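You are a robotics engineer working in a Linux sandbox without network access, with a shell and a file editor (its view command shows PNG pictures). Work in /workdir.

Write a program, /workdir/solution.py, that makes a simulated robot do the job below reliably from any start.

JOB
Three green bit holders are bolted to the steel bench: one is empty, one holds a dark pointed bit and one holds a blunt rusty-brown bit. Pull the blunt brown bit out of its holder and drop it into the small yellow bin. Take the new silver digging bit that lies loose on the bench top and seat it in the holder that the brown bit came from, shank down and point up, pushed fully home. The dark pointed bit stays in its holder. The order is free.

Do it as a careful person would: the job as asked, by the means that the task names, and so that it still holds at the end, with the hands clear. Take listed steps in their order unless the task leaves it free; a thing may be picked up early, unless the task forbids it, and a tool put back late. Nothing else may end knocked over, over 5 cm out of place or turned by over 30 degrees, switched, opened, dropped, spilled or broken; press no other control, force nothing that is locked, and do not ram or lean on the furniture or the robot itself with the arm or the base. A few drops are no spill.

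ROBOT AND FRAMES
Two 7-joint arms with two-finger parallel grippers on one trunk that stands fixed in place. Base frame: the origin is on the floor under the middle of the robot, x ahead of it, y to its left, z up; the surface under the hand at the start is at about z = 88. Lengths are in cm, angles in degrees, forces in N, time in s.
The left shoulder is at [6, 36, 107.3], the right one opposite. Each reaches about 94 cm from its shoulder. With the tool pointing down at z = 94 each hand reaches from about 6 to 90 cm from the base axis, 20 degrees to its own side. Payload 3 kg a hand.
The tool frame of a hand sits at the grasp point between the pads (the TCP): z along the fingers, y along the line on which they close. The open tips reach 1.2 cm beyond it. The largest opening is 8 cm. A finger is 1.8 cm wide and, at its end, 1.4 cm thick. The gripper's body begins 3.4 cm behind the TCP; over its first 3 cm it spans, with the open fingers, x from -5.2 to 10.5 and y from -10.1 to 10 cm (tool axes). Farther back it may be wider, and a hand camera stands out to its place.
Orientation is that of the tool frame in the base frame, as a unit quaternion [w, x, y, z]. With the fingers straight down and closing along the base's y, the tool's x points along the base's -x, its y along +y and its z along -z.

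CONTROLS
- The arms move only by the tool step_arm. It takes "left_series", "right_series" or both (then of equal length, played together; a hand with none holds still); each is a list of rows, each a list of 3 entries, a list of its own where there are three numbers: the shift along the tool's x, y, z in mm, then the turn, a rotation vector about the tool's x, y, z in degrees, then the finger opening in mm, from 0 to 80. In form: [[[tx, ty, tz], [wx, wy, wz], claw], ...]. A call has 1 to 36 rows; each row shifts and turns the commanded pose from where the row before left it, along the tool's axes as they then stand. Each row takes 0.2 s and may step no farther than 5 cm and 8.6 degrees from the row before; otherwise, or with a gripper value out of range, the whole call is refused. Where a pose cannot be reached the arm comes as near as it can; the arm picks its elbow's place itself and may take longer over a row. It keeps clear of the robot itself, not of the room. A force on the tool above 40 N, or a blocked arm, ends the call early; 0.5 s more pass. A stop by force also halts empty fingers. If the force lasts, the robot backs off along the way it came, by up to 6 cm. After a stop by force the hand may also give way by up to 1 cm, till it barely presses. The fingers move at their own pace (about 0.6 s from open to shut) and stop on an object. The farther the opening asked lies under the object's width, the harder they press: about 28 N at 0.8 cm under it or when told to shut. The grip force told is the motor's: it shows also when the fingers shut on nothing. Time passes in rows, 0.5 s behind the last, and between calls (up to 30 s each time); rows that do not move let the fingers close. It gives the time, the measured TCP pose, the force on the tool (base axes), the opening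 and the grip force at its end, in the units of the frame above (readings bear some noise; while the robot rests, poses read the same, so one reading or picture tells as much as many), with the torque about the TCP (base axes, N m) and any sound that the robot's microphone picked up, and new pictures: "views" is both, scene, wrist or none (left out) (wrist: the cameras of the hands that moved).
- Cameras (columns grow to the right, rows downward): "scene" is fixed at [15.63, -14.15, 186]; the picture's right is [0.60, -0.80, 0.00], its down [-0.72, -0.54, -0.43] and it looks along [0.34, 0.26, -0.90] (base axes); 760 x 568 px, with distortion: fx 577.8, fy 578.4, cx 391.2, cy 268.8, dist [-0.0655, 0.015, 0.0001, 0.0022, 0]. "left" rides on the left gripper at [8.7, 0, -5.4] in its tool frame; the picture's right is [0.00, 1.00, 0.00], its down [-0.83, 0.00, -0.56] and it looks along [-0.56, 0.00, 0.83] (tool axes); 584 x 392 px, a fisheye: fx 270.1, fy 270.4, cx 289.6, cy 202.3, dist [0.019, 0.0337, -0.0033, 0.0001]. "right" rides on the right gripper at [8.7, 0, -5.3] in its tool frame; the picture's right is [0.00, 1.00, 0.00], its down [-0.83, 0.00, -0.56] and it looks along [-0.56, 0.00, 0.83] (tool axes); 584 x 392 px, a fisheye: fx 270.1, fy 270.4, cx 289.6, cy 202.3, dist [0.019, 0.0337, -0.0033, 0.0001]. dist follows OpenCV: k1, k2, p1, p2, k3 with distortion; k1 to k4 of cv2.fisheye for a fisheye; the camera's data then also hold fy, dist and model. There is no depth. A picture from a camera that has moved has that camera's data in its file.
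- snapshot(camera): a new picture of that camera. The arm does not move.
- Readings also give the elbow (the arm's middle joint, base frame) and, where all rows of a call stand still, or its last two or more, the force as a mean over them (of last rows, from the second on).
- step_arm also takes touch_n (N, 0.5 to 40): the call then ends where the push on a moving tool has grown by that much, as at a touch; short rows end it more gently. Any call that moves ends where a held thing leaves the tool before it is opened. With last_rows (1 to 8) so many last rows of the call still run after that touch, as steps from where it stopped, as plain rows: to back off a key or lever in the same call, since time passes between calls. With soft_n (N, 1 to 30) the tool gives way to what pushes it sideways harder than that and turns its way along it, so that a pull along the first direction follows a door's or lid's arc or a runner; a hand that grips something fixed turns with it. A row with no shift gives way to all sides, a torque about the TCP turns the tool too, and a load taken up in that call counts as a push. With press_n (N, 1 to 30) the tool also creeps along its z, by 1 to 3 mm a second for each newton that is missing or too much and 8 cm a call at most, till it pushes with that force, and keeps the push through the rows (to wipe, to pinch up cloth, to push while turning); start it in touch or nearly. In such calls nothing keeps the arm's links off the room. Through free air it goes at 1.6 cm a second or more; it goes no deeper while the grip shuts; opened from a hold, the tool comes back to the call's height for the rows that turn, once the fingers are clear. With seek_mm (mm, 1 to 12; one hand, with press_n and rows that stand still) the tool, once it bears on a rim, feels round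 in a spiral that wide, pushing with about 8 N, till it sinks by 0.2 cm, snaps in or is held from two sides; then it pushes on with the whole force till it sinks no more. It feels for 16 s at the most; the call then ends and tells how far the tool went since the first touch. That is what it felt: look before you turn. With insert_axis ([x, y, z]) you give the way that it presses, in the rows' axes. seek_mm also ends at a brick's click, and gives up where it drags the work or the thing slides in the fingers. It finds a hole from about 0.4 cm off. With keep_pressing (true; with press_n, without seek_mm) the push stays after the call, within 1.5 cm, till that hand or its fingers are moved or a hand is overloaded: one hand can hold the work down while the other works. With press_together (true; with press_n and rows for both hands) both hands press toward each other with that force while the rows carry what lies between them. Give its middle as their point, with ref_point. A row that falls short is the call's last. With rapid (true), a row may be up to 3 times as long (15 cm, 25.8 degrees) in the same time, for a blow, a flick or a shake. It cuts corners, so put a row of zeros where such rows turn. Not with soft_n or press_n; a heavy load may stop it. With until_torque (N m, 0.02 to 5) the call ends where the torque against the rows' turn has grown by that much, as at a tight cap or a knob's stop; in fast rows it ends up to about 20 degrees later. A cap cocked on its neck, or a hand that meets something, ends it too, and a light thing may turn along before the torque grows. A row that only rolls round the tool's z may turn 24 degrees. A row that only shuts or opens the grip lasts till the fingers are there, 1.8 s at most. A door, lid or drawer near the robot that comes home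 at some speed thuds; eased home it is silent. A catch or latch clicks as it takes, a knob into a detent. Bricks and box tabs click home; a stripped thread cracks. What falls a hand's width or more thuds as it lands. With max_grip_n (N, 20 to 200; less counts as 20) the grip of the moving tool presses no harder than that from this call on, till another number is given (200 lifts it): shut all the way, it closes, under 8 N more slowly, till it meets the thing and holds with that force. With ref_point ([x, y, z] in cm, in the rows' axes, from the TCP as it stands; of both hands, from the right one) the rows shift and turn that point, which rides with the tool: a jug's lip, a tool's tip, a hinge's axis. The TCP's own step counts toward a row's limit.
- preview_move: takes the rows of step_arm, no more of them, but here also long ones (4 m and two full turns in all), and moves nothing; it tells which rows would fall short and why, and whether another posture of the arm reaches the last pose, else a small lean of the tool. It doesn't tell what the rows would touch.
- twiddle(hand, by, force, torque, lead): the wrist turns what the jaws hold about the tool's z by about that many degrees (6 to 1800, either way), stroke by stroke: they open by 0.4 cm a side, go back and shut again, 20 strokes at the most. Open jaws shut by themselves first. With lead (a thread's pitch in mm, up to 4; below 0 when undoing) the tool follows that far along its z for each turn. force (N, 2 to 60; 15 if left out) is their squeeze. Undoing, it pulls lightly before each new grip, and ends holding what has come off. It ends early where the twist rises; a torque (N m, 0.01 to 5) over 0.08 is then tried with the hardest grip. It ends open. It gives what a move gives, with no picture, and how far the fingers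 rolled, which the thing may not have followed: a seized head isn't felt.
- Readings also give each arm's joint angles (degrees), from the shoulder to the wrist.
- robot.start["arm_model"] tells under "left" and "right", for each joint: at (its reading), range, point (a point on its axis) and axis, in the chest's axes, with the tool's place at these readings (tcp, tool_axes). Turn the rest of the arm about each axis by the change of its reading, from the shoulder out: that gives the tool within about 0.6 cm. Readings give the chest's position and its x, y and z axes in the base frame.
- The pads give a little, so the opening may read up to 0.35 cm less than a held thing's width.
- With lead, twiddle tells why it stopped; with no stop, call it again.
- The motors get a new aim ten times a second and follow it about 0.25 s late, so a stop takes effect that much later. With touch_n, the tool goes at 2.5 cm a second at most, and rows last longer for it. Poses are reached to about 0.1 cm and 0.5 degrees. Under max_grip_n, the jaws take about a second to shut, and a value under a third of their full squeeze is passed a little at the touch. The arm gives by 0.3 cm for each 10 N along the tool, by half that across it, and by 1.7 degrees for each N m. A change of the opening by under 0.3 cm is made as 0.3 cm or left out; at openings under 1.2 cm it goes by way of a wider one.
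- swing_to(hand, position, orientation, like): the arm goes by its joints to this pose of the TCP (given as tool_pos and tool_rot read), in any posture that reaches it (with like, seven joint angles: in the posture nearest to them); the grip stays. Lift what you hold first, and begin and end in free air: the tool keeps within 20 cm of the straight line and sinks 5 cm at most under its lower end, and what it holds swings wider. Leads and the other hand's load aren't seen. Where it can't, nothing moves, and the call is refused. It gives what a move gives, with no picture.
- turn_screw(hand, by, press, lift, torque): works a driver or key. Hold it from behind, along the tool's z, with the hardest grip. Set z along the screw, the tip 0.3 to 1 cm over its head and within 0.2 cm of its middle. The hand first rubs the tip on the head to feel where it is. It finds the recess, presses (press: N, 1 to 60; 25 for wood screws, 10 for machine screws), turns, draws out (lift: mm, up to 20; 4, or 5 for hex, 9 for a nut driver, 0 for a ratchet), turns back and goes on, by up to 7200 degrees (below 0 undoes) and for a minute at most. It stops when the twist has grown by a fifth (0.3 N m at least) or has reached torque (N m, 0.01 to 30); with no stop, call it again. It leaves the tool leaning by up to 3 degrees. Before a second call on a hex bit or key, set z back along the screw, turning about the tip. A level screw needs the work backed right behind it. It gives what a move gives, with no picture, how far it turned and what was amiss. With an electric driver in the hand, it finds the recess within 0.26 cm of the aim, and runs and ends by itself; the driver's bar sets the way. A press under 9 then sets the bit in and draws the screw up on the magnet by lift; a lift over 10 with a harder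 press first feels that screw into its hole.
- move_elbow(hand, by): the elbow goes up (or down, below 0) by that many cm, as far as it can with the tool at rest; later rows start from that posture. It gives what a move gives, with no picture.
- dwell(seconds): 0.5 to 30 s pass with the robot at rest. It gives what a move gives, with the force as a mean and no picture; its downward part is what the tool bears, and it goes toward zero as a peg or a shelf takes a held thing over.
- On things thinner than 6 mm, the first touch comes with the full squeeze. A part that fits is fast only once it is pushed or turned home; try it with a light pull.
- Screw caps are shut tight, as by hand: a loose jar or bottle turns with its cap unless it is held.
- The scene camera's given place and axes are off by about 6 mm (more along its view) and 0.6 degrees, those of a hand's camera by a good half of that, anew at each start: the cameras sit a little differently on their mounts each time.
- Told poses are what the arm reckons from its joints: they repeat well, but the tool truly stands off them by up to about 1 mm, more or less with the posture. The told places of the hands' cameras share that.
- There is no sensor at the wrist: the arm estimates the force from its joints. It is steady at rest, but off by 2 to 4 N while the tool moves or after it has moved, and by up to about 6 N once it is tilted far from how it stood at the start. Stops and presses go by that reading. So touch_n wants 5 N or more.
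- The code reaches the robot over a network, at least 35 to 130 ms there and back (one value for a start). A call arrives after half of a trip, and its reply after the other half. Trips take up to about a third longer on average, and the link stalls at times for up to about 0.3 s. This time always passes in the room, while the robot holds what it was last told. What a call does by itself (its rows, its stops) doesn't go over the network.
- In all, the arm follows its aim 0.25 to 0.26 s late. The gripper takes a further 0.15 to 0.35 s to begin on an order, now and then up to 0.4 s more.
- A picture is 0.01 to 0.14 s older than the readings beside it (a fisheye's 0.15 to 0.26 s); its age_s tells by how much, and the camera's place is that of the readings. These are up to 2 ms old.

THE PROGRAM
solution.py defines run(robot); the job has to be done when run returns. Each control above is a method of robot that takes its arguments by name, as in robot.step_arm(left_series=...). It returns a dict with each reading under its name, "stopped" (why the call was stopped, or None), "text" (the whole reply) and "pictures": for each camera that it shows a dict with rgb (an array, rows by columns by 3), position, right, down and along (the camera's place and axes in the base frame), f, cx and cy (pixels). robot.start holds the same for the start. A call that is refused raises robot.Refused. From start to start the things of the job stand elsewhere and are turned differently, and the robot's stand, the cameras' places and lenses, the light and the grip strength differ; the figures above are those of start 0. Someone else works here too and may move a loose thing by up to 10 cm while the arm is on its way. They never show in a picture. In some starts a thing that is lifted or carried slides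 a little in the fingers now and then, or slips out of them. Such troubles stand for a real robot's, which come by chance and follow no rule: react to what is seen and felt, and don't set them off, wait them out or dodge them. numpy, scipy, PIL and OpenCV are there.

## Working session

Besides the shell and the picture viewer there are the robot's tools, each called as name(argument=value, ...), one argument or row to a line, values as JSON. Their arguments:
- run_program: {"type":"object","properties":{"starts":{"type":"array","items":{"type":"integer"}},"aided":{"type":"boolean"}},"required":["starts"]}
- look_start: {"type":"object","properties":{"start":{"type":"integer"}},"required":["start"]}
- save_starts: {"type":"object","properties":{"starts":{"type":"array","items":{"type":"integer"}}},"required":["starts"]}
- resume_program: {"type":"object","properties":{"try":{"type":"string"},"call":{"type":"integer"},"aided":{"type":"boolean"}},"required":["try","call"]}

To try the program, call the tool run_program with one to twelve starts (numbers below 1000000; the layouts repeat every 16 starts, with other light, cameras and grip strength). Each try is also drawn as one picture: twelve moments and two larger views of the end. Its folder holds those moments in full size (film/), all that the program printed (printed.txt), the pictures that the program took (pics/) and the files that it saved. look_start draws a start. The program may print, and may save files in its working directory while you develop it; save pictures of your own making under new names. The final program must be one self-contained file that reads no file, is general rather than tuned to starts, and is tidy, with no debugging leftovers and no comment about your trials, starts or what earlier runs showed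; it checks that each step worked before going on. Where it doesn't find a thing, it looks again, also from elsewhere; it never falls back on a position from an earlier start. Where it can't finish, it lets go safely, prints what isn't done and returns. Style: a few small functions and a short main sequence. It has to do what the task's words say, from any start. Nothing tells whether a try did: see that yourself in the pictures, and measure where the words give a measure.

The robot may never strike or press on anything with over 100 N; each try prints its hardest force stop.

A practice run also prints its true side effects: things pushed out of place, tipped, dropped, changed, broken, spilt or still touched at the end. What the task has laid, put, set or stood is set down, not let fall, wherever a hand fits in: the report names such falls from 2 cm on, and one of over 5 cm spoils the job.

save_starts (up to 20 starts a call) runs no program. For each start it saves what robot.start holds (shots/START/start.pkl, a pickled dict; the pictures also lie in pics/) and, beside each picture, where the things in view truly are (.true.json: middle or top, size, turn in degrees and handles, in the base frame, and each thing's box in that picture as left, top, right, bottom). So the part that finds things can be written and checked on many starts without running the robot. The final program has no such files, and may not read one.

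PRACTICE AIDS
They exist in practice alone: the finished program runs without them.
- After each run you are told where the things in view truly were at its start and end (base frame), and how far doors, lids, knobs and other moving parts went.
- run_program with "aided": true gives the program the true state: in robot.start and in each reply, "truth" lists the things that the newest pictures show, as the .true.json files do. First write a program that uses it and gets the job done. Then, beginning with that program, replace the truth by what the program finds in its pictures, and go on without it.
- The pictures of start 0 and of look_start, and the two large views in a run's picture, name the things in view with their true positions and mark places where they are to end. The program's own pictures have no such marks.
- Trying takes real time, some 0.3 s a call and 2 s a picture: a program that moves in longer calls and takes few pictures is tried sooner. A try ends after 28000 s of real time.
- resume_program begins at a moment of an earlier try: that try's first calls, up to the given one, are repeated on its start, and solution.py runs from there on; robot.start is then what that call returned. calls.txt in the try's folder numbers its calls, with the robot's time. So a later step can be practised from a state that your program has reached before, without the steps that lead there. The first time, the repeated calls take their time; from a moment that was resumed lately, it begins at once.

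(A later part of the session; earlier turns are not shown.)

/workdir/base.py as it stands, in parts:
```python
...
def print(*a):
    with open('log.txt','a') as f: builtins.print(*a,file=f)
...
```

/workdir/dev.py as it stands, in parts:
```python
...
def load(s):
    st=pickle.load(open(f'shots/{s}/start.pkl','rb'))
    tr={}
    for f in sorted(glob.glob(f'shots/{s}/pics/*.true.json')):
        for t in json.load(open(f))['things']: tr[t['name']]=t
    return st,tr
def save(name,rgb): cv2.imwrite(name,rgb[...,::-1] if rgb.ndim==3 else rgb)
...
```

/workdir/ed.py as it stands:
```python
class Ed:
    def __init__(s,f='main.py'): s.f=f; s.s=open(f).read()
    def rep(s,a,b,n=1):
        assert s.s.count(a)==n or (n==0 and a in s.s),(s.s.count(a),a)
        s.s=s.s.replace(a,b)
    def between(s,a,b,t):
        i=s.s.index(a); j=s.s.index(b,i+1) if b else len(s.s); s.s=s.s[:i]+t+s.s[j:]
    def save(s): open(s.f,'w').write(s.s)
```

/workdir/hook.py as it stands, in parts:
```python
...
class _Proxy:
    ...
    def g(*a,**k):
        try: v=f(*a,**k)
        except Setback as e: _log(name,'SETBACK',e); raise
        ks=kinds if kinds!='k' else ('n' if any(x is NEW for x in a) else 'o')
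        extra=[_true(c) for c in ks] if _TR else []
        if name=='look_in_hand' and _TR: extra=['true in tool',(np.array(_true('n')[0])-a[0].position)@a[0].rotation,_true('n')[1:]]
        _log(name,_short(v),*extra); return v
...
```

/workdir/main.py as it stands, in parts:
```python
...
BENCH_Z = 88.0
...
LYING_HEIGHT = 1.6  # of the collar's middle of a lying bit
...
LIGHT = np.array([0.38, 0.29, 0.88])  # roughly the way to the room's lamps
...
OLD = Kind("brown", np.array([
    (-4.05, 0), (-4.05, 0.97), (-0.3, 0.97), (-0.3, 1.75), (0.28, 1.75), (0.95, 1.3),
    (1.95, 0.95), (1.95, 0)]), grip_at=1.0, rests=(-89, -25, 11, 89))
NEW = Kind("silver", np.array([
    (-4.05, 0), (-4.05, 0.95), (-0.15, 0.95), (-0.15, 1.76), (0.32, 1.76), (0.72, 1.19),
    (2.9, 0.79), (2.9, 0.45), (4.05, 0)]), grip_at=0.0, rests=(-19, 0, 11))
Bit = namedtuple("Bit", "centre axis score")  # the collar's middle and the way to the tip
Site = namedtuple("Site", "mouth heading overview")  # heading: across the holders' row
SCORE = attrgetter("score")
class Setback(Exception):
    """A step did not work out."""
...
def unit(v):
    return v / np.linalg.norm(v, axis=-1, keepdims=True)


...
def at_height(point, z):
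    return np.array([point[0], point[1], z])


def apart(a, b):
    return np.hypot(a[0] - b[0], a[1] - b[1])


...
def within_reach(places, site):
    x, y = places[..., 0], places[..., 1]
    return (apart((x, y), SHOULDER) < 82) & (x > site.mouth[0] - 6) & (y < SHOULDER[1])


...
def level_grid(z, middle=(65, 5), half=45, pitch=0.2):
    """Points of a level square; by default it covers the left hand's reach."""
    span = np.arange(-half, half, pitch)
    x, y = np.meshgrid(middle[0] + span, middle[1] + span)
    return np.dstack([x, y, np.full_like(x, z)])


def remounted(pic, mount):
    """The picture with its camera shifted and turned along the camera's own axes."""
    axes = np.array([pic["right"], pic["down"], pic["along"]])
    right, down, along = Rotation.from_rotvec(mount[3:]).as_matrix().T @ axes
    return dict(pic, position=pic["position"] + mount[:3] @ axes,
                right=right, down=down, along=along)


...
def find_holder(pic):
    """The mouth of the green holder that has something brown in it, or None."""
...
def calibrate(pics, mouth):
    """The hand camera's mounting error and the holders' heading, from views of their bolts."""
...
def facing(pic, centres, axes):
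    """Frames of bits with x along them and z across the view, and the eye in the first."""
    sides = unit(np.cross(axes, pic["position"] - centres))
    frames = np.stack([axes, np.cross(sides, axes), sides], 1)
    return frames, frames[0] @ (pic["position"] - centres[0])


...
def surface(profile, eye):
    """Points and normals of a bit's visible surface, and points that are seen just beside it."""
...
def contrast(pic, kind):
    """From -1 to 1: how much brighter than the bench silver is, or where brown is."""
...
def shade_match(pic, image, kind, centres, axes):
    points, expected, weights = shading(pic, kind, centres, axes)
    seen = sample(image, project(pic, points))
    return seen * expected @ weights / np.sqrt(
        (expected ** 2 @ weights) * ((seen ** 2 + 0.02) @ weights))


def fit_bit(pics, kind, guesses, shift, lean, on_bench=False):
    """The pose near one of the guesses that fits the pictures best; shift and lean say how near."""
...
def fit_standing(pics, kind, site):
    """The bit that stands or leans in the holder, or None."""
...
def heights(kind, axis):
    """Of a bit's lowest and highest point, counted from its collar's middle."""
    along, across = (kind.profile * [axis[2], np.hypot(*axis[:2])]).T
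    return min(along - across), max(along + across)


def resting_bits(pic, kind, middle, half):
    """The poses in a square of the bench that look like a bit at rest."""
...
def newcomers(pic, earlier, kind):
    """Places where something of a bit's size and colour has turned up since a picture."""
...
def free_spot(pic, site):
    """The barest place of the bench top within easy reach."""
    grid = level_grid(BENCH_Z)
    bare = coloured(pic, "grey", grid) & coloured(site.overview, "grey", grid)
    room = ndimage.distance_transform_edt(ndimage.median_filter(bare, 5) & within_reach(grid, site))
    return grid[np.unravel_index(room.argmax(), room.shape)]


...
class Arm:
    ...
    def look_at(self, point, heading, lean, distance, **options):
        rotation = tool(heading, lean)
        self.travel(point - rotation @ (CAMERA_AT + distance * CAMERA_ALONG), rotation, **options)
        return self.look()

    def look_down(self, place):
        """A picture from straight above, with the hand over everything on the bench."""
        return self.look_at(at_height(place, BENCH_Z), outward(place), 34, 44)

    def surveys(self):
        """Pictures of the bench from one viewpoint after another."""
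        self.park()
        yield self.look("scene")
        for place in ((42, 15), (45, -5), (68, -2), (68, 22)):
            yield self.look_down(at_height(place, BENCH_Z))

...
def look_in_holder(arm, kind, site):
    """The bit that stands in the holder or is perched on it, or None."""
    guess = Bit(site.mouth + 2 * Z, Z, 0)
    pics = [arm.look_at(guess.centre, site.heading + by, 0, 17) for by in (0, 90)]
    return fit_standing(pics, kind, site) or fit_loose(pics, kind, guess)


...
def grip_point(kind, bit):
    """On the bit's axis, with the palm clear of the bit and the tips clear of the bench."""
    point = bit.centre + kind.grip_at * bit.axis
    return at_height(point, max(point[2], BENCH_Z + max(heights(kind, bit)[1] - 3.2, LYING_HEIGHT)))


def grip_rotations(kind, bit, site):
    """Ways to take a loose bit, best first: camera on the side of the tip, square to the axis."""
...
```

```bash
cd /workdir && cat > e5.py <<'E'
from ed import Ed
e=Ed()
e.rep('''    """Points and normals of a bit's visible surface, and points that are seen just beside it."""''','''    """Points and normals of a bit's visible surface."""''')
e.between('    backdrop = level_grid','def contrast(','''    return points[seen], normals[seen]


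def shading(pic, kind, centres, axes):
    """Points on and round a bit, their expected contrast and weights, for poses near the first."""
    frames, eye = facing(pic, centres, axes)
    points, normals = surface(kind.profile, eye)
    around = level_grid(0, (0, 0), 6, 0.35).reshape(-1, 3) @ [unit(np.cross(Z, eye)), Z, eye]
    gap = cdist(unit(around - eye), unit(points - eye)).min(1) * np.linalg.norm(eye)
    near = (gap > 0.2) & (gap < 2)
    lit = frames @ unit(LIGHT + 0.5 * unit(pic["position"] - centres[0])) @ normals.T
    shadow = np.tile(np.interp(gap[near], (0, 1.6), (-0.45, 0)), (len(lit), 1))
    expected = np.c_[np.tanh(5 * (lit - 0.73)) if kind is NEW else np.ones_like(lit), shadow]
    weights = np.r_[normals @ unit(eye), np.ones(near.sum())]
    return (centres[:, None] + np.vstack([points, around[near]]) @ frames,
            expected - np.average(expected, 1, weights)[:, None], weights)


''')
e.between('def newcomers(','def free_spot(','')
e.between('def look_in_holder(','def grip_point(','''def look_in_holder(arm, kind, site):
    pics = [arm.look_at(site.mouth + 2 * Z, site.heading + by, 0, 17) for by in (0, 90)]
    return fit_standing(pics, kind, site)


def find_loose(arm, kind, site):
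    """Look for a loose bit all over the bench, and at each likely place from straight above."""
    tried, found = [site.mouth], []
    for pic in arm.surveys():
        height = pic["position"][2] - BENCH_Z
        middle = pic["position"] - pic["along"] * height / pic["along"][2]
        for guess in sorted(resting_bits(pic, kind, middle, 0.55 * height), key=SCORE)[::-1]:
            place = guess.centre
            if within_reach(place, site) and min(apart(place, old) for old in tried) > 3:
                tried.append(place)
                above = arm.look_down(place)
                guesses = [guess] + resting_bits(above, kind, place, 9)
                found.append(fit_bit([above], kind, guesses, [0.3, 0.3, 0.1], [5, 5, 1], True))
                if found[-1].score > kind.clear_score:
                    return found[-1]
    if not found:
        raise Setback(f"the {kind.colour} bit was not found")
    return max(found, key=SCORE)


''')
e.between('def grip_point(','def grip_rotations(','''def grip_point(kind, bit):
    """On the bit's axis, with the palm clear of the bit and the tips clear of the bench."""
    point, top = bit.centre + kind.grip_at * bit.axis, bit.centre[2] + heights(kind, bit.axis)[1]
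    return at_height(point, max(point[2], top - 3.2, BENCH_Z + LYING_HEIGHT))


''')
e.rep('"colour profile grip_at rests"','"colour profile grip_at rests clear_score"')
e.rep('11, 89))','11, 89), clear_score=1.2)'); e.rep('0, 11))','0, 11), clear_score=0.8)')
e.save()
E
python e5.py; cat > t13.py <<'E'
import dev,pickle,sys,time
from main import *
np.set_printoptions(precision=2,suppress=True,linewidth=200)
C=pickle.load(open('cases.pkl','rb')); C=[c for i,c in enumerate(C) if c['az'] and (i%5==0 or '291010' in c['name'])]+[c for c in C if not c['az'] and c['centre'][1]>-33]
def ang(a,b): return np.degrees(np.arccos(np.clip(a@b,-1,1)))
def two(pics,kind,b): return np.mean([shade_match(p,contrast(p,kind),kind,b.centre[None],b.axis[None])[0] for p in pics])
for c in C[int(sys.argv[1])::2]:
    t=c['centre']; site=Site(c['mouth'],0,None); s=c['name'][9:]; t0=time.time()
    hi=[p for p in c['pics'] if p['cam']=='left' and p['position'][2]>128]; hi=min(hi,key=lambda p:apart(p['position'],t))
    G=[fit_bit([hi],NEW,[g],[.3,.3,.1],[5,5,1],True) for g in resting_bits(hi,NEW,hi['position'],25) if within_reach(g.centre,site)]
    T=max([g for g in G if apart(g.centre,t)<3],key=SCORE,default=Bit(t,Z,0)); F=max([g for g in G if apart(g.centre,t)>=3],key=SCORE,default=Bit(t,Z,0))
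    s+=f' {T.score:.2f}({two([hi],NEW,T):.2f}) {T.centre-t} {ang(T.axis,c["axis"]):.0f} f {F.score:.2f}({two([hi],NEW,F):.2f}) {(F.centre-c["mouth"])[:2].round().astype(int)}'
    cl=[p for p in c['pics'] if p['cam']=='left' and apart(p['pos'],t)<1 and p['pos'][2]<102][:2]
    if cl:
        t0=time.time(); B=fit_bit(cl,NEW,[(T.centre,unit(T.axis+k*Z)) for k in (0,-.3,.3)],[.3,.3,.5],5,True); t0=time.time()-t0
        R=fit_bit(cl,NEW,[(T.centre,unit(-T.axis+k*Z)) for k in (0,-.3,.3)],[.3,.3,.5],5,True)
        W=[fit_bit(cl,NEW,[g],[.3,.3,.5],5,True).score for g in (F,(T.centre+[5,0,0],T.axis))]
        s+=f' | {B.score:.2f}({two(cl,NEW,B):.2f}) {B.centre-t} {ang(B.axis,c["axis"]):.0f} rev {R.score:.2f} wrong {np.array(W)} {t0:.0f}s'
    print(s)
if sys.argv[1]=='0':
  for D in('runs/012_start23','runs/012_start24'):
    P=dev.pics(D); i=[k for k,p in enumerate(P) if p['cam']=='scene'][1]; m,h=calibrate(P[1:6],find_holder(P[0])); Q=[remounted(p,m) for p in P[i+1:i+6]]; hi=Q[0]
    print(D,[(g.centre,round(float(g.score),2)) for g in sorted(resting_bits(P[i],OLD,np.array([55,5,0]),45),key=SCORE)[::-1][:3]])
    G=sorted([fit_bit([hi],OLD,[g],[.3,.3,.1],[5,5,1],True) for g in resting_bits(hi,OLD,hi['position'],25)],key=SCORE)[::-1]
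    print([(g.centre,round(float(g.score),2)) for g in G[:3]],fit_bit(Q[3:],OLD,G[:1],[.3,.3,.5],5,True))
E
export OMP_NUM_THREADS=1 OPENBLAS_NUM_THREADS=1; python t13.py 0 > o3.txt 2>&1 & python t13.py 1 > o4.txt 2>&1; wait; cat o3.txt o4.txt
```

```text
100 0.94(0.77) [ 0.09 -0.15  0.15] 1 f 0.49(0.51) [23  2] | 1.13(0.69) [-0.01 -0.01 -0.15] 0 rev 0.89 wrong [0.   0.22] 2s
111 0.95(0.80) [ 0.12 -0.1   0.16] 1 f 0.00(0.07) [ 21 -21] | 1.14(0.72) [ 0.08  0.07 -0.06] 0 rev 0.83 wrong [0.66 0.23] 2s
26 0.95(0.79) [-0.02 -0.06  0.15] 1 f 0.52(0.53) [26  3] | 1.12(0.70) [ 0.02  0.09 -0.01] 0 rev 0.84 wrong [0.   0.23] 2s
513012 0.97(0.76) [-0.02 -0.12  0.16] 1 f 0.53(0.53) [22  1] | 1.13(0.72) [-0.01  0.09  0.07] 0 rev 0.84 wrong [0.   0.22] 2s
21d 0.96(0.78) [-0.12 -0.16 -0.04] 1 f 0.00(0.05) [  8 -15] | 0.84(0.43) [-0.06  0.04 -0.02] 2 rev 0.65 wrong [0.55 0.41] 2s
26d 1.00(0.64) [-0.06  0.15  0.07] 3 f 0.49(0.53) [27 -7]
21d 1.02(0.83) [-0.03  0.05 -0.04] 1 f 0.00(0.15) [ 21 -28] | 1.10(0.68) [0.22 0.05 0.14] 1 rev 0.68 wrong [0.37 0.19] 2s
27d 1.10(0.69) [-0.05  0.05  0.04] 2 f 0.00(0.00) [ 19 -29]
runs/012_start23 [(array([69.4 , 11.8 , 89.97]), 0.89), (array([57.4, 15.8, 89.7]), 0.74), (array([56.4 ,  2.8 , 89.78]), 0.59)]
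[(array([69.09, 12.42, 90.  ]), 1.58), (array([57.54,  4.14, 89.7 ]), 0.76), (array([57.33, 16.63, 89.69]), 0.72)] Bit(centre=array([68.38, 12.42, 89.61]), axis=array([-0.16, -0.01, -0.99]), score=np.float64(1.0551121408223523))
runs/012_start24 [(array([32.8 ,  7.4 , 89.97]), 0.78), (array([53.2, 16. , 89.7]), 0.76), (array([52.8,  4.2, 89.7]), 0.68)]
[(array([51.13,  2.3 , 89.7 ]), 1.02), (array([52.57, 16.61, 89.69]), 0.82)] Bit(centre=array([50.75,  2.41, 91.4 ]), axis=array([-0.42, -0.68, -0.6 ]), score=np.float64(0.7285342082543889))
105 0.97(0.80) [ 0.02 -0.13  0.15] 1 f 0.00(0.07) [ 21 -21] | 1.16(0.74) [-0.06  0.26  0.37] 0 rev 0.85 wrong [0.67 0.19] 2s
21 0.96(0.79) [ 0.1  -0.08  0.17] 1 f 0.65(0.59) [ 39 -10] | 1.14(0.70) [0.08 0.24 0.19] 0 rev 0.86 wrong [0.28 0.21] 2s
291010 0.89(0.76) [-0.02 -0.11  0.18] 1 f 0.53(0.52) [19  1] | 1.08(0.70) [-0.05  0.08  0.  ] 1 rev 0.82 wrong [0.   0.27] 2s
20d 0.97(0.78) [-0.12 -0.09 -0.05] 2 f 0.00(0.04) [ 21 -22] | 1.05(0.61) [-0.05  0.05 -0.1 ] 0 rev 0.73 wrong [0.54 0.19] 2s
25d 0.98(0.83) [-0.07 -0.22 -0.05] 10 f 0.50(0.52) [23  1] | 1.05(0.64) [-0.04  0.08  0.04] 2 rev 0.68 wrong [0.   0.19] 2s
27d 0.89(0.76) [-0.1  -0.12 -0.03] 1 f 0.00(0.04) [  9 -13] | 0.97(0.54) [-0.05  0.02 -0.1 ] 2 rev 0.73 wrong [0.65 0.2 ] 2s
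21d 0.92(0.83) [ 0.03 -0.1  -0.03] 1 f 0.00(0.08) [34  7]
291010d 0.94(0.80) [-0.08 -0.17  0.16] 2 f 0.58(0.56) [30 14]
```

```bash
cd /workdir && cat -n main.py
```

```text
     1	"""Drop the blunt brown bit into the yellow bin and seat the new silver bit in its holder.
     2	
     3	The left hand does the work. Lengths are in cm and angles in degrees, in the base frame.
     4	"""
     5	from collections import namedtuple
     6	from contextlib import suppress
     7	from itertools import chain, combinations, product
     8	from operator import attrgetter
     9	
    10	import cv2
    11	import numpy as np
    12	from scipy import ndimage
    13	from scipy.optimize import least_squares
    14	from scipy.spatial.distance import cdist
    15	from scipy.spatial.transform import Rotation
    16	
    17	X, Y, Z = np.eye(3)
    18	BENCH_Z = 88.0
    19	TRAVEL_Z = BENCH_Z + 17
    20	SURVEY_Z = BENCH_Z + 35
    21	PARK_Z = BENCH_Z + 48
    22	SHOULDER = np.array([6.0, 36.0, 107.3])
    23	HAND_LENGTH = 20.7  # from the wrist joint to the TCP
    24	CAMERA_AT, CAMERA_ALONG = np.array([8.7, 0, -5.4]), np.array([-0.56, 0, 0.83])
    25	WARY_N = 12  # the touch that ends a move among things of unknown height
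    26	ATTEMPTS = 6
    27	
    28	# Sizes of the things; heights count from the bench top.
    29	BOLT_HEIGHT, HOLDER_HEIGHT, BIN_HEIGHT = 1.33, 4.7, 7.5
    30	LYING_HEIGHT = 1.6  # of the collar's middle of a lying bit
    31	STARTED_HEIGHT, HOME_HEIGHT = 7.8, 5.3  # of the collar's middle of the new bit in the holder
    32	HALF_LENGTH = 4.1  # of the new bit, whose collar is in its middle
    33	
    34	# Ranges of hue and saturation, and the least brightness as a share of the bench's.
    35	COLOURS = {"green": (90, 128, 0.42, 1, 0.15), "brown": (13, 27, 0.36, 0.66, 0.15),
    36	           "yellow": (35, 50, 0.66, 1, 0.15), "grey": (0, 360, 0, 0.2, 0.5),
    37	           "silver": (0, 360, 0, 0.25, 0.15)}
    38	LIGHT = np.array([0.38, 0.29, 0.88])  # roughly the way to the room's lamps
    39	
    40	# A profile lists (length, radius) from the shank's end to the tip, with the collar at 0;
    41	# `rests` are the slopes at which the bit can lie or stand.
    42	Kind = namedtuple("Kind", "colour profile grip_at rests clear_score")
    43	OLD = Kind("brown", np.array([
    44	    (-4.05, 0), (-4.05, 0.97), (-0.3, 0.97), (-0.3, 1.75), (0.28, 1.75), (0.95, 1.3),
    45	    (1.95, 0.95), (1.95, 0)]), grip_at=1.0, rests=(-89, -25, 11, 89), clear_score=1.2)
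    46	NEW = Kind("silver", np.array([
    47	    (-4.05, 0), (-4.05, 0.95), (-0.15, 0.95), (-0.15, 1.76), (0.32, 1.76), (0.72, 1.19),
    48	    (2.9, 0.79), (2.9, 0.45), (4.05, 0)]), grip_at=0.0, rests=(-19, 0, 11), clear_score=0.8)
    49	
    50	Bit = namedtuple("Bit", "centre axis score")  # the collar's middle and the way to the tip
    51	Site = namedtuple("Site", "mouth heading overview")  # heading: across the holders' row
    52	SCORE = attrgetter("score")
    53	
    54	
    55	class Setback(Exception):
    56	    """A step did not work out."""
    57	
    58	
    59	# ---------------------------------------------------------------- geometry
    60	
    61	def unit(v):
    62	    return v / np.linalg.norm(v, axis=-1, keepdims=True)
    63	
    64	
    65	def turn(axis, degrees):
    66	    return Rotation.from_rotvec(axis * degrees, degrees=True).as_matrix()
    67	
    68	
    69	def azimuth(v):
    70	    return np.degrees(np.arctan2(v[1], v[0]))
    71	
    72	
    73	def at_height(point, z):
    74	    return np.array([point[0], point[1], z])
    75	
    76	
    77	def apart(a, b):
    78	    return np.hypot(a[0] - b[0], a[1] - b[1])
    79	
    80	
    81	def tool(heading, lean=0):
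    82	    """Fingers down, camera on the side of `heading`; `lean` swings the fingers that way."""
    83	    return turn(Z, heading) @ turn(X, 180) @ turn(Y, lean)
    84	
    85	
    86	def twist(position, heading):
    87	    """How far a heading turns the left wrist from the middle of its range."""
    88	    return (heading - azimuth(position - SHOULDER) - 130 + 180) % 360 - 180
    89	
    90	
    91	def outward(place):
    92	    return azimuth(place - SHOULDER)
    93	
    94	
    95	def within_reach(places, site):
    96	    x, y = places[..., 0], places[..., 1]
    97	    return (apart((x, y), SHOULDER) < 82) & (x > site.mouth[0] - 6) & (y < SHOULDER[1])
    98	
    99	
   100	def way_up(point, top):
   101	    """Waypoints from a point up to a height; high up, the arm does not reach as far out."""
   102	    way = [at_height(point, TRAVEL_Z)] if point[2] < TRAVEL_Z - 2 else []
   103	    if top > max(point[2], TRAVEL_Z) + 8:
   104	        near = SHOULDER + (point - SHOULDER) * min(1, 64 / apart(point, SHOULDER))
   105	        way.append(at_height(near, top))
   106	    return way
   107	
   108	
   109	# ---------------------------------------------------------------- cameras
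   110	
   111	def project(pic, points):
   112	    d, k = points - pic["position"], pic["dist"]
   113	    x, y, z = d @ pic["right"], d @ pic["down"], d @ pic["along"]
   114	    if pic["model"] == "fisheye":
   115	        r = np.hypot(x, y) + 1e-9
   116	        angle = np.arctan2(r, z)
   117	        gain = angle * np.polyval([*k[::-1], 1], angle ** 2) / r
   118	        u, v = x * gain, y * gain
   119	    else:
   120	        x, y = x / z, y / z
   121	        r2 = x * x + y * y
   122	        gain = np.polyval([k[4], k[1], k[0], 1], r2) + 2 * (k[2] * y + k[3] * x)
   123	        u, v = x * gain + k[3] * r2, y * gain + k[2] * r2
   124	    return np.stack([pic["f"] * u + pic["cx"], pic["fy"] * v + pic["cy"]], -1)
   125	
   126	
   127	def sample(image, pixels):
   128	    return cv2.remap(np.float32(image), np.float32(pixels), None, cv2.INTER_LINEAR)
   129	
   130	
   131	def blur(image, sigma):
   132	    return cv2.GaussianBlur(image, (0, 0), sigma)
   133	
   134	
   135	def view(pic, points):
   136	    return sample(pic["rgb"], project(pic, points))
   137	
   138	
   139	def level_grid(z, middle=(65, 5), half=45, pitch=0.2):
   140	    """Points of a level square; by default it covers the left hand's reach."""
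   141	    span = np.arange(-half, half, pitch)
   142	    x, y = np.meshgrid(middle[0] + span, middle[1] + span)
   143	    return np.dstack([x, y, np.full_like(x, z)])
   144	
   145	
   146	def remounted(pic, mount):
   147	    """The picture with its camera shifted and turned along the camera's own axes."""
   148	    axes = np.array([pic["right"], pic["down"], pic["along"]])
   149	    right, down, along = Rotation.from_rotvec(mount[3:]).as_matrix().T @ axes
   150	    return dict(pic, position=pic["position"] + mount[:3] @ axes,
   151	                right=right, down=down, along=along)
   152	
   153	
   154	def colour_mask(pic, colour):
   155	    """The pixels of this colour, once the picture's colour cast is taken out."""
   156	    rgb = blur(np.float32(pic["rgb"]), 0.7) + 1
   157	    high = rgb.max(2)
   158	    grey = rgb[(high > 50) & (high < 240) & (rgb.min(2) > 0.72 * high)]
   159	    if len(grey):
   160	        rgb /= np.median(grey / grey.mean(1, keepdims=True), axis=0)
   161	    hue, saturation, value = cv2.split(cv2.cvtColor(rgb, cv2.COLOR_RGB2HSV))
   162	    h0, h1, s0, s1, darkest = COLOURS[colour]
   163	    mask = (hue >= h0) & (hue <= h1) & (saturation >= s0) & (saturation <= s1)
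   164	    return np.float32(mask & (value > darkest * np.percentile(value, 65)))
   165	
   166	
   167	def coloured(pic, colour, points):
   168	    return sample(colour_mask(pic, colour), project(pic, points)) > 0.5
   169	
   170	
   171	def blobs(mask, least):
   172	    """The connected parts of a mask with at least that many cells, largest first."""
   173	    labels, _ = ndimage.label(mask)
   174	    sizes = np.bincount(labels.ravel())[1:]
   175	    return [labels == i + 1 for i in np.argsort(-sizes) if sizes[i] >= least]
   176	
   177	
   178	def hull(mask):
   179	    corners = cv2.convexHull(cv2.findNonZero(np.uint8(mask)))
   180	    return cv2.fillConvexPoly(np.zeros(mask.shape, np.uint8), corners, 1) > 0
   181	
   182	
   183	def edge_field(rgb):
   184	    """Edge directions as doubled-angle vectors, about as long for faint edges as for hard."""
   185	    image = blur(np.log(np.float32(rgb) + 30), 0.9)
   186	    field = ((cv2.Sobel(image, -1, 1, 0) + 1j * cv2.Sobel(image, -1, 0, 1)) ** 2).mean(2) / 64
   187	    field /= -np.sqrt((abs(field) + 1e-5) * (ndimage.maximum_filter(abs(field), 5) + 1.5e-4))
   188	    return np.dstack([field.real, field.imag])
   189	
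   190	
   191	def doubled(directions):
   192	    x, y = np.moveaxis(unit(directions), -1, 0)
   193	    return np.stack([x * x - y * y, 2 * x * y], -1)
   194	
   195	
   196	# ---------------------------------------------------------------- finding things
   197	
   198	def find_holder(pic):
   199	    """The mouth of the green holder that has something brown in it, or None."""
   200	    grid = level_grid(BENCH_Z + HOLDER_HEIGHT + 1)
   201	    green = coloured(pic, "green", grid)
   202	    for blob in blobs(coloured(pic, "brown", grid), 80):
   203	        around = ndimage.binary_dilation(blob, iterations=6) & ~blob
   204	        if green[around].mean() > 0.35:
   205	            return grid[blob].mean(0) - Z
   206	    return None
   207	
   208	
   209	def find_bin(pic):
   210	    """The middle of the yellow thing with the bin's footprint, or None."""
   211	    def outlines(grid):  # fingers in front of the bin may split it
   212	        yellow = ndimage.binary_opening(coloured(pic, "yellow", grid), iterations=2)
   213	        yellow &= np.any(blobs(yellow, 150), axis=0)
   214	        groups = blobs(ndimage.binary_dilation(yellow, iterations=12), 2600)
   215	        return [hull(yellow & group) for group in groups]
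   216	
   217	    floor, rim = level_grid(BENCH_Z + 1), level_grid(BENCH_Z + BIN_HEIGHT - 1)
   218	    for low, high in product(outlines(floor), outlines(rim)):
   219	        if np.sum(low & high) > 2600:
   220	            middle, sides, _ = cv2.minAreaRect(np.float32(floor[low & high][:, :2]))
   221	            if 9 < min(sides) < 13 and 11.5 < max(sides) < 17:
   222	                return at_height(middle, BENCH_Z)
   223	    return None
   224	
   225	
   226	def find_bolts(pic, mouth):
   227	    """The bolt heads on the green plates round a holder."""
   228	    grid = level_grid(BENCH_Z + BOLT_HEIGHT, mouth, 16, 0.05)
   229	    green, grey = coloured(pic, "green", grid), coloured(pic, "grey", grid)
   230	    return np.array([grid[blob].mean(0)
   231	                     for blob in blobs(ndimage.binary_fill_holes(green) & ~green, 200)
   232	                     if grey[blob].mean() > 0.4 and np.ptp(grid[blob], axis=0).max() < 2])
   233	
   234	
   235	def calibrate(pics, mouth):
   236	    """The hand camera's mounting error and the holders' heading, from views of their bolts."""
   237	    bolts, views = np.zeros((0, 3)), []
   238	    for pic in pics:
   239	        seen = find_bolts(pic, mouth)
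   240	        if len(seen) < 2:
   241	            continue
   242	        gaps = (bolts[None] - seen[:, None]).reshape(-1, 3)
   243	        gap = max(gaps, default=0, key=lambda g: np.sum(np.linalg.norm(gaps - g, axis=1) < 0.5)
   244	                  - np.linalg.norm(g))
   245	        fresh = (np.linalg.norm(bolts - (seen + gap)[:, None], axis=2) > 0.9).all(1)
   246	        bolts = np.vstack([bolts, seen[fresh] + gap])
   247	        which = np.linalg.norm(bolts - (seen + gap)[:, None], axis=2).argmin(1)
   248	        views.append((pic, which, project(pic, seen)))
   249	    if len(views) < len(pics) - 1:
   250	        raise Setback("the holders' bolts were not seen")
   251	
   252	    def misfit(x):
   253	        heads = np.c_[x[6:].reshape(-1, 2), bolts[:, 2]]
   254	        errors = [(project(remounted(pic, x[:6]), heads[which]) - pixels).ravel()
   255	                  for pic, which, pixels in views]
   256	        return np.concatenate(errors + [x[:3] / 0.35, x[3:6] / 0.006])
   257	
   258	    x = least_squares(misfit, np.r_[np.zeros(6), bolts[:, :2].ravel()],
   259	                      loss="soft_l1", x_scale="jac").x
   260	    sides = [azimuth(a - b) for a, b in combinations(x[6:].reshape(-1, 2), 2) if apart(a, b) < 7.2]
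   261	    return x[:6], np.median((np.array(sides or [0]) + 45) % 90 - 45)
   262	
   263	
   264	def facing(pic, centres, axes):
   265	    """Frames of bits with x along them and z across the view, and the eye in the first."""
   266	    sides = unit(np.cross(axes, pic["position"] - centres))
   267	    frames = np.stack([axes, np.cross(sides, axes), sides], 1)
   268	    return frames, frames[0] @ (pic["position"] - centres[0])
   269	
   270	
   271	def in_sight(profile, eye, points):
   272	    sight = points[:, None] + unit(eye - points)[:, None] * np.arange(0.1, 6, 0.1)[:, None]
   273	    radius = np.interp(sight[..., 0], *profile.T) - 0.02
   274	    return (np.hypot(sight[..., 1], sight[..., 2]) > radius).all(1)
   275	
   276	
   277	def spokes(step):
   278	    angle = np.arange(0, 2 * np.pi, step)
   279	    return np.c_[0 * angle, np.cos(angle), np.sin(angle)]
   280	
   281	
   282	def outline(profile, eye):
   283	    """Points and directions of a bit's visible edges."""
   284	    points, directions = [], []
   285	    for before, (s, r), after in zip(profile, profile[1:], profile[2:]):
   286	        u, v = unit((s, r) - before), unit(after - (s, r))
   287	        if u[0] * v[1] < u[1] * v[0]:  # a crease that runs round the bit
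   288	            out = spokes(0.15 / r)
   289	            out = out[np.any([(out @ eye - r) * w[0] > (eye[0] - s) * w[1] for w in (u, v)], 0)]
   290	            points.append(s * X + r * out)
   291	            directions.append(np.cross(X, out))
   292	        cos = (r + (eye[0] - s) * v[1] / v[0]) / eye[1] if v[0] else 1
   293	        for side in (1, -1) if abs(cos) < 1 else ():  # the two flanks of a cone
   294	            out = cos * Y + side * np.sqrt(1 - cos ** 2) * Z
   295	            along = np.arange(0.07, np.linalg.norm(after - (s, r)), 0.15)[:, None]
   296	            points.append(s * X + r * out + along * (v[0] * X + v[1] * out))
   297	            directions.append(np.ones_like(along) * (v[0] * X + v[1] * out))
   298	    points, directions = np.vstack(points), np.vstack(directions)
   299	    seen = in_sight(profile, eye, points)
   300	    return points[seen], directions[seen]
   301	
   302	
   303	def surface(profile, eye):
   304	    """Points and normals of a bit's visible surface."""
   305	    rings = []
   306	    for a, b in zip(profile, profile[1:]):
   307	        v = unit(b - a)
   308	        for s, r in a + np.arange(0.12, np.linalg.norm(b - a), 0.25)[:, None] * v:
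   309	            out = spokes(0.25 / r)
   310	            rings.append([s * X + r * out, v[0] * out - v[1] * X])
   311	    points, normals = np.hstack(rings)
   312	    seen = in_sight(profile, eye, points) & (normals @ unit(eye) > 0.15)
   313	    return points[seen], normals[seen]
   314	
   315	
   316	def shading(pic, kind, centres, axes):
< truncated lines 318-482 >
...f.rotation[:, 1]) + 90
   482	        by = twist(way[0], azimuth(rotation[:, 1]) + 90) - twist(self.position, heading)
   483	        if abs(by) > 120:
   484	            self.move((self.position + way[0]) / 2, tool(heading + by / 2), **options)
   485	        for point in way:
   486	            if self.move(point, rotation, **options):
   487	                break
   488	
   489	    def hold_still(self, rows=1, **options):
   490	        return self.play(np.zeros((rows, 2, 3)), **options)
   491	
   492	    def grasp(self):
   493	        self.claw, self.holding = 0, True
   494	        self.hold_still(2)
   495	
   496	    def release(self, opening=55):
   497	        self.claw, self.holding = float(opening), False
   498	        self.hold_still(2)
   499	
   500	    def park(self):
   501	        side = 1 if self.side == "left" else -1
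   502	        self.travel(np.array([32, 34 * side, PARK_Z]), tool(180))
   503	
   504	    def look(self, camera=None):
   505	        """A picture, taken once the arm has come to rest."""
   506	        self.reading = self.robot.dwell(seconds=0.5)
   507	        pic = self.robot.snapshot(camera=camera or self.side)["pictures"][camera or self.side]
   508	        return pic if camera else remounted(pic, self.mount)
   509	
   510	    def look_at(self, point, heading, lean, distance, **options):
   511	        rotation = tool(heading, lean)
   512	        self.travel(point - rotation @ (CAMERA_AT + distance * CAMERA_ALONG), rotation, **options)
   513	        return self.look()
   514	
   515	    def look_down(self, place):
   516	        """A picture from straight above, with the hand over everything on the bench."""
   517	        return self.look_at(at_height(place, BENCH_Z), outward(place), 34, 44)
   518	
   519	    def surveys(self):
   520	        """Pictures of the bench from one viewpoint after another."""
   521	        self.park()
   522	        yield self.look("scene")
   523	        for place in ((42, 15), (45, -5), (68, -2), (68, 22)):
   524	            yield self.look_down(at_height(place, BENCH_Z))
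   525	
   526	    def search(self, finder, name, *pics):
   527	        for pic in chain(pics, self.surveys()):
   528	            found = finder(pic)
   529	            if found is not None:
   530	                return found
   531	        raise Setback(f"the {name} was not found")
   532	
   533	
   534	# ---------------------------------------------------------------- the steps
   535	
   536	def measure_site(arm, again):
   537	    """Find the brown bit's holder and calibrate the hand camera on its bolts."""
   538	    arm.park()
   539	    arm.mount, overview = np.zeros(6), arm.look("scene")
   540	    mouth = arm.search(find_holder, "holder with the brown bit", overview)
   541	    pics = [arm.look_at(mouth, *view) for view in
   542	            ((180, 30, 28), (180, 0, 17), (90, 15, 21), (0, 20, 25), (0, 0, 17))]
   543	    arm.mount, heading = calibrate(pics, mouth)
   544	    pics = [remounted(pic, arm.mount) for pic in pics]
   545	    site = Site(arm.search(find_holder, "holder with the brown bit", *pics), heading, overview)
   546	    bit = fit_standing(pics, OLD, site)
   547	    if not bit:
   548	        raise Setback("the brown bit was not seen from close by")
   549	    return site._replace(mouth=at_height(bit.centre, site.mouth[2]))
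   550	
   551	
   552	def look_in_holder(arm, kind, site):
   553	    pics = [arm.look_at(site.mouth + 2 * Z, site.heading + by, 0, 17) for by in (0, 90)]
   554	    return fit_standing(pics, kind, site)
   555	
   556	
   557	def find_loose(arm, kind, site):
   558	    """Look for a loose bit all over the bench, and at each likely place from straight above."""
   559	    tried, found = [site.mouth], []
   560	    for pic in arm.surveys():
   561	        height = pic["position"][2] - BENCH_Z
   562	        middle = pic["position"] - pic["along"] * height / pic["along"][2]
   563	        for guess in sorted(resting_bits(pic, kind, middle, 0.55 * height), key=SCORE)[::-1]:
   564	            place = guess.centre
   565	            if within_reach(place, site) and min(apart(place, old) for old in tried) > 3:
   566	                tried.append(place)
   567	                above = arm.look_down(place)
   568	                guesses = [guess] + resting_bits(above, kind, place, 9)
   569	                found.append(fit_bit([above], kind, guesses, [0.3, 0.3, 0.1], [5, 5, 1], True))
   570	                if found[-1].score > kind.clear_score:
   571	                    return found[-1]
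   572	    if not found:
   573	        raise Setback(f"the {kind.colour} bit was not found")
   574	    return max(found, key=SCORE)
   575	
   576	
   577	def grip_point(kind, bit):
   578	    """On the bit's axis, with the palm clear of the bit and the tips clear of the bench."""
   579	    point, top = bit.centre + kind.grip_at * bit.axis, bit.centre[2] + heights(kind, bit.axis)[1]
   580	    return at_height(point, max(point[2], top - 3.2, BENCH_Z + LYING_HEIGHT))
   581	
   582	
   583	def grip_rotations(kind, bit, site):
   584	    """Ways to take a loose bit, best first: camera on the side of the tip, square to the axis."""
   585	    dip = -np.degrees(np.arcsin(bit.axis[2]))
   586	    heading = azimuth(bit.axis) if abs(dip) < 70 else site.heading
   587	    ways = [(heading, -dip)] if kind is NEW and 5 < dip < 25 else []
   588	    ways += [(heading + skew + flip, 0) for skew in (0, 30, -30, 55, -55) for flip in (0, 180)]
   589	    return [tool(*way) for way in ways if abs(twist(bit.centre, way[0])) < 152]
   590	
   591	
   592	def pick_up(arm, kind, bit, site):
   593	    """Lift a loose bit; gives its pose in the tool's frame."""
   594	    for rotation in grip_rotations(kind, bit, site):
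   595	        arm.travel(grip_point(kind, bit) + 11 * Z, rotation, touch_n=WARY_N)
   596	        arm.release(min(80, 55 + 35 * (bit.axis @ rotation[:, 1]) ** 2))
   597	        pics = [arm.look()]
   598	        if arm.move(grip_point(kind, bit) + 4 * Z, rotation, touch_n=9):
   599	            continue
   600	        pics.append(arm.look())
   601	        bit = max((fit_bit(pics, kind.profile, bit.centre, unit(bit.axis + tip * Z), 0.25, 5)
   602	                   for tip in (0, -0.3, 0.3)), key=SCORE)
   603	        if bit.score < 0.2 or likeness(pics[1], kind, bit) < 0.3:
   604	            raise Setback(f"the {kind.colour} bit is no longer where it was seen")
   605	        point = grip_point(kind, bit)
   606	        arm.move(point, rotation, touch_n=9)
   607	        if arm.position[2] < point[2] + 0.9:
   608	            arm.grasp()
   609	            held = arm.in_tool_frame(bit)
   610	            arm.move(arm.position + 4.5 * Z, speed=5)
   611	            return held
   612	    raise Setback(f"the hand has no room round the {kind.colour} bit")
   613	
   614	
   615	def set_down(arm, site):
   616	    """Lay the held bit on a bare part of the bench."""
   617	    spot = free_spot(arm.look("scene"), site)
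   618	    arm.travel(spot + 10 * Z, tool(outward(spot) + 90))
   619	    arm.move(spot + (LYING_HEIGHT - 0.2) * Z, speed=2, touch_n=6)
   620	    arm.release()
   621	
   622	
   623	def pull_out(arm, site):
   624	    head = site.mouth + 1.6 * Z
   625	    arm.travel(head + 6 * Z, tool(site.heading))
   626	    if arm.move(head, tool(site.heading), touch_n=10) and arm.position[2] > head[2] + 0.5:
   627	        raise Setback("the fingers did not get round the brown bit")
   628	    arm.grasp()
   629	    arm.move(head + 4.5 * Z, speed=2.5)
   630	
   631	
   632	def hover_over_bin(arm, place):
   633	    """Follow the bin till the hand is over it, leaning out if it is far; gives the last view."""
   634	    for _ in range(ATTEMPTS):
   635	        lean = np.interp(apart(place, SHOULDER), (72, 85, 92), (0, 32, 58))
   636	        rotation = tool(outward(place), lean)
   637	        arm.travel(at_height(place - 2 * rotation[:, 2], TRAVEL_Z + 1), rotation)
   638	        pic = arm.look()
   639	        seen = find_bin(pic)
   640	        if seen is not None and apart(seen, place) < 1.5:
   641	            return seen, pic
   642	        place = arm.search(find_bin, "yellow bin") if seen is None else seen
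   643	    raise Setback("the hand did not get over the bin")
   644	
   645	
   646	def lies_in_bin(arm, place):
   647	    place, pic = hover_over_bin(arm, place)
   648	    grid = level_grid(BENCH_Z + 3, place, 10)
   649	    inside = ndimage.binary_erosion(hull(coloured(pic, "yellow", grid)), iterations=2)
   650	    return bool(blobs(coloured(pic, "brown", grid) & inside, 70))
   651	
   652	
   653	def discard_old_bit(arm, site, again):
   654	    place = arm.search(find_bin, "yellow bin", site.overview)
   655	    if not again:
   656	        pull_out(arm, site)
   657	    elif not arm.holding:
   658	        bit = look_in_holder(arm, OLD, site)
   659	        if not bit and lies_in_bin(arm, place):
   660	            return
   661	        pick_up(arm, OLD, bit or find_loose(arm, OLD, site), site)
   662	    place, _ = hover_over_bin(arm, place)
   663	    lowest_edge = arm.rotation[2] @ [-5.2, 0, -3.4]
   664	    arm.move(at_height(place - 2 * arm.rotation[:, 2], BENCH_Z + BIN_HEIGHT + 2 - lowest_edge),
   665	             touch_n=10)
   666	    arm.release(45)
   667	    if not lies_in_bin(arm, place):
   668	        raise Setback("the brown bit is not seen in the bin")
   669	
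   670	
   671	def aim_at_holder(held, site, gap):
   672	    """The tool's pose that holds the bit upright with its shank `gap` over the holder."""
   673	    if held.axis[0] < -0.15 or abs(held.axis[1]) > 0.2 or held.axis[2] > 0.12:
   674	        raise Setback("the silver bit needs another grip")
   675	    heading = site.heading
   676	    while apart(site.mouth - HAND_LENGTH * turn(Z, heading) @ X, SHOULDER) < 28 and heading < 90:
   677	        heading += 1  # the elbow folds no farther
   678	    rotation = tool(heading, np.degrees(np.arctan2(held.axis[0], -held.axis[2])))
   679	    rotation = Rotation.align_vectors([Z], [rotation @ held.axis])[0].as_matrix() @ rotation
   680	    return site.mouth + (HALF_LENGTH + gap) * Z - rotation @ held.centre, rotation
   681	
   682	
   683	def look_in_hand(arm, held):
   684	    """The new bit's pose in the tool's frame; it may have slid or turned since `held`."""
   685	    pic, rotation, fits = arm.look(), arm.rotation, []
   686	    pinch = held.centre - held.axis * (held.centre @ held.axis)
   687	    for along, *tips in product((1, -0.1, -1.2, -2.3), (-0.35, 0, 0.35), (-0.35, 0, 0.35)):
   688	        axis = rotation @ unit(held.axis + tips[0] * Y + tips[1] * np.cross(Y, held.axis))
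   689	        centre = arm.position + rotation @ (pinch * [1, 0, 1]) + along * axis
   690	        fits.append(fit_bit([pic], NEW.profile, centre, axis, 0.4, 8))
   691	    bit = max(fits, key=SCORE)
   692	    if bit.score < 0.3:
   693	        raise Setback("the silver bit is not seen between the fingers")
   694	    return arm.in_tool_frame(bit)
   695	
   696	
   697	def feels_caught(arm):
   698	    """Whether the held bit meets a wall when the hand goes a little to the side."""
   699	    start = arm.position
   700	    caught = arm.move(start + 0.8 * arm.rotation[:, 1], speed=0.6, touch_n=6)
   701	    arm.move(start, speed=2)
   702	    return caught
   703	
   704	
   705	def insert(arm, held, site):
   706	    """Start the shank in the holder, far enough for the bit to stand there."""
   707	    def depth():
   708	        return site.mouth[2] + HALF_LENGTH - (arm.position + arm.rotation @ held.centre)[2]
   709	
   710	    arm.travel(*aim_at_holder(held, site, 4))
   711	    for _ in range(3):
   712	        for gap in (1.5, 0.6):
   713	            held = look_in_hand(arm, held)
   714	            arm.move(*aim_at_holder(held, site, gap), speed=6)
   715	        arm.move(*aim_at_holder(held, site, -1.9), speed=1.5, touch_n=8)
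   716	        if depth() < 1:
   717	            arm.hold_still(3, press_n=8, seek_mm=6, insert_axis=list(-held.axis))
   718	        held = look_in_hand(arm, held)
   719	        if depth() > 1 and feels_caught(arm):
   720	            arm.release()
   721	            return
   722	    raise Setback("the shank did not enter the holder")
   723	
   724	
   725	def stands_in(bit, site, height):
   726	    """Whether a bit is upright in the holder, with its collar under that height."""
   727	    return (bit and apart(bit.centre, site.mouth) < 0.5 and bit.axis[2] > 0.99
   728	            and bit.centre[2] < BENCH_Z + height)
   729	
   730	
   731	def stand_new_bit(arm, site, again):
   732	    if arm.holding:
   733	        set_down(arm, site)
   734	    bit = again and look_in_holder(arm, NEW, site)
   735	    if not stands_in(bit, site, STARTED_HEIGHT):
   736	        insert(arm, pick_up(arm, NEW, bit or find_loose(arm, NEW, site), site), site)
   737	        if not stands_in(look_in_holder(arm, NEW, site), site, STARTED_HEIGHT):
   738	            raise Setback("the silver bit is not seen standing in the holder")
   739	
   740	
   741	def press_home(arm, site, again):
   742	    """Push on the collar with both fingertips, also crosswise to level it; check its height."""
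   743	    on_collar = at_height(site.mouth, BENCH_Z + HOME_HEIGHT + 1.7)
   744	    for by in (90, 0):
   745	        arm.travel(on_collar + 3.2 * Z, tool(site.heading + by))
   746	        arm.release(27)
   747	        arm.move(on_collar - 1.5 * Z, speed=0.7, touch_n=36 if again else 31)
   748	        arm.release()
   749	    if not stands_in(look_in_holder(arm, NEW, site), site, HOME_HEIGHT + 0.25):
   750	        raise Setback("the silver bit is not seen fully home")
   751	
   752	
   753	def keep_trying(step, *args):
   754	    for attempt in range(ATTEMPTS - 1):
   755	        try:
   756	            return step(*args, again=attempt > 0)
   757	        except Setback as setback:
   758	            print(f"Trying again: {setback}.")
   759	    return step(*args, again=True)
   760	
   761	
   762	def run(robot):
   763	    arm, other, site = Arm(robot, "left"), Arm(robot, "right"), None
   764	    to_do = {discard_old_bit: "dropping the brown bit into the bin",
   765	             stand_new_bit: "standing the silver bit in the holder",
   766	             press_home: "pushing the silver bit home"}
   767	    try:
   768	        other.move(at_height(other.position, PARK_Z - 6))
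   769	        other.park()
   770	        site = keep_trying(measure_site, arm)
   771	        for step in list(to_do):
   772	            keep_trying(step, arm, site)
   773	            del to_do[step]
   774	        print("Done.")
   775	    except Setback as setback:
   776	        print(f"Stopped: {setback}. Not done: {', '.join(to_do.values())}.")
   777	    with suppress(Setback):
   778	        if arm.holding:
   779	            set_down(arm, site)
   780	        arm.park()
```

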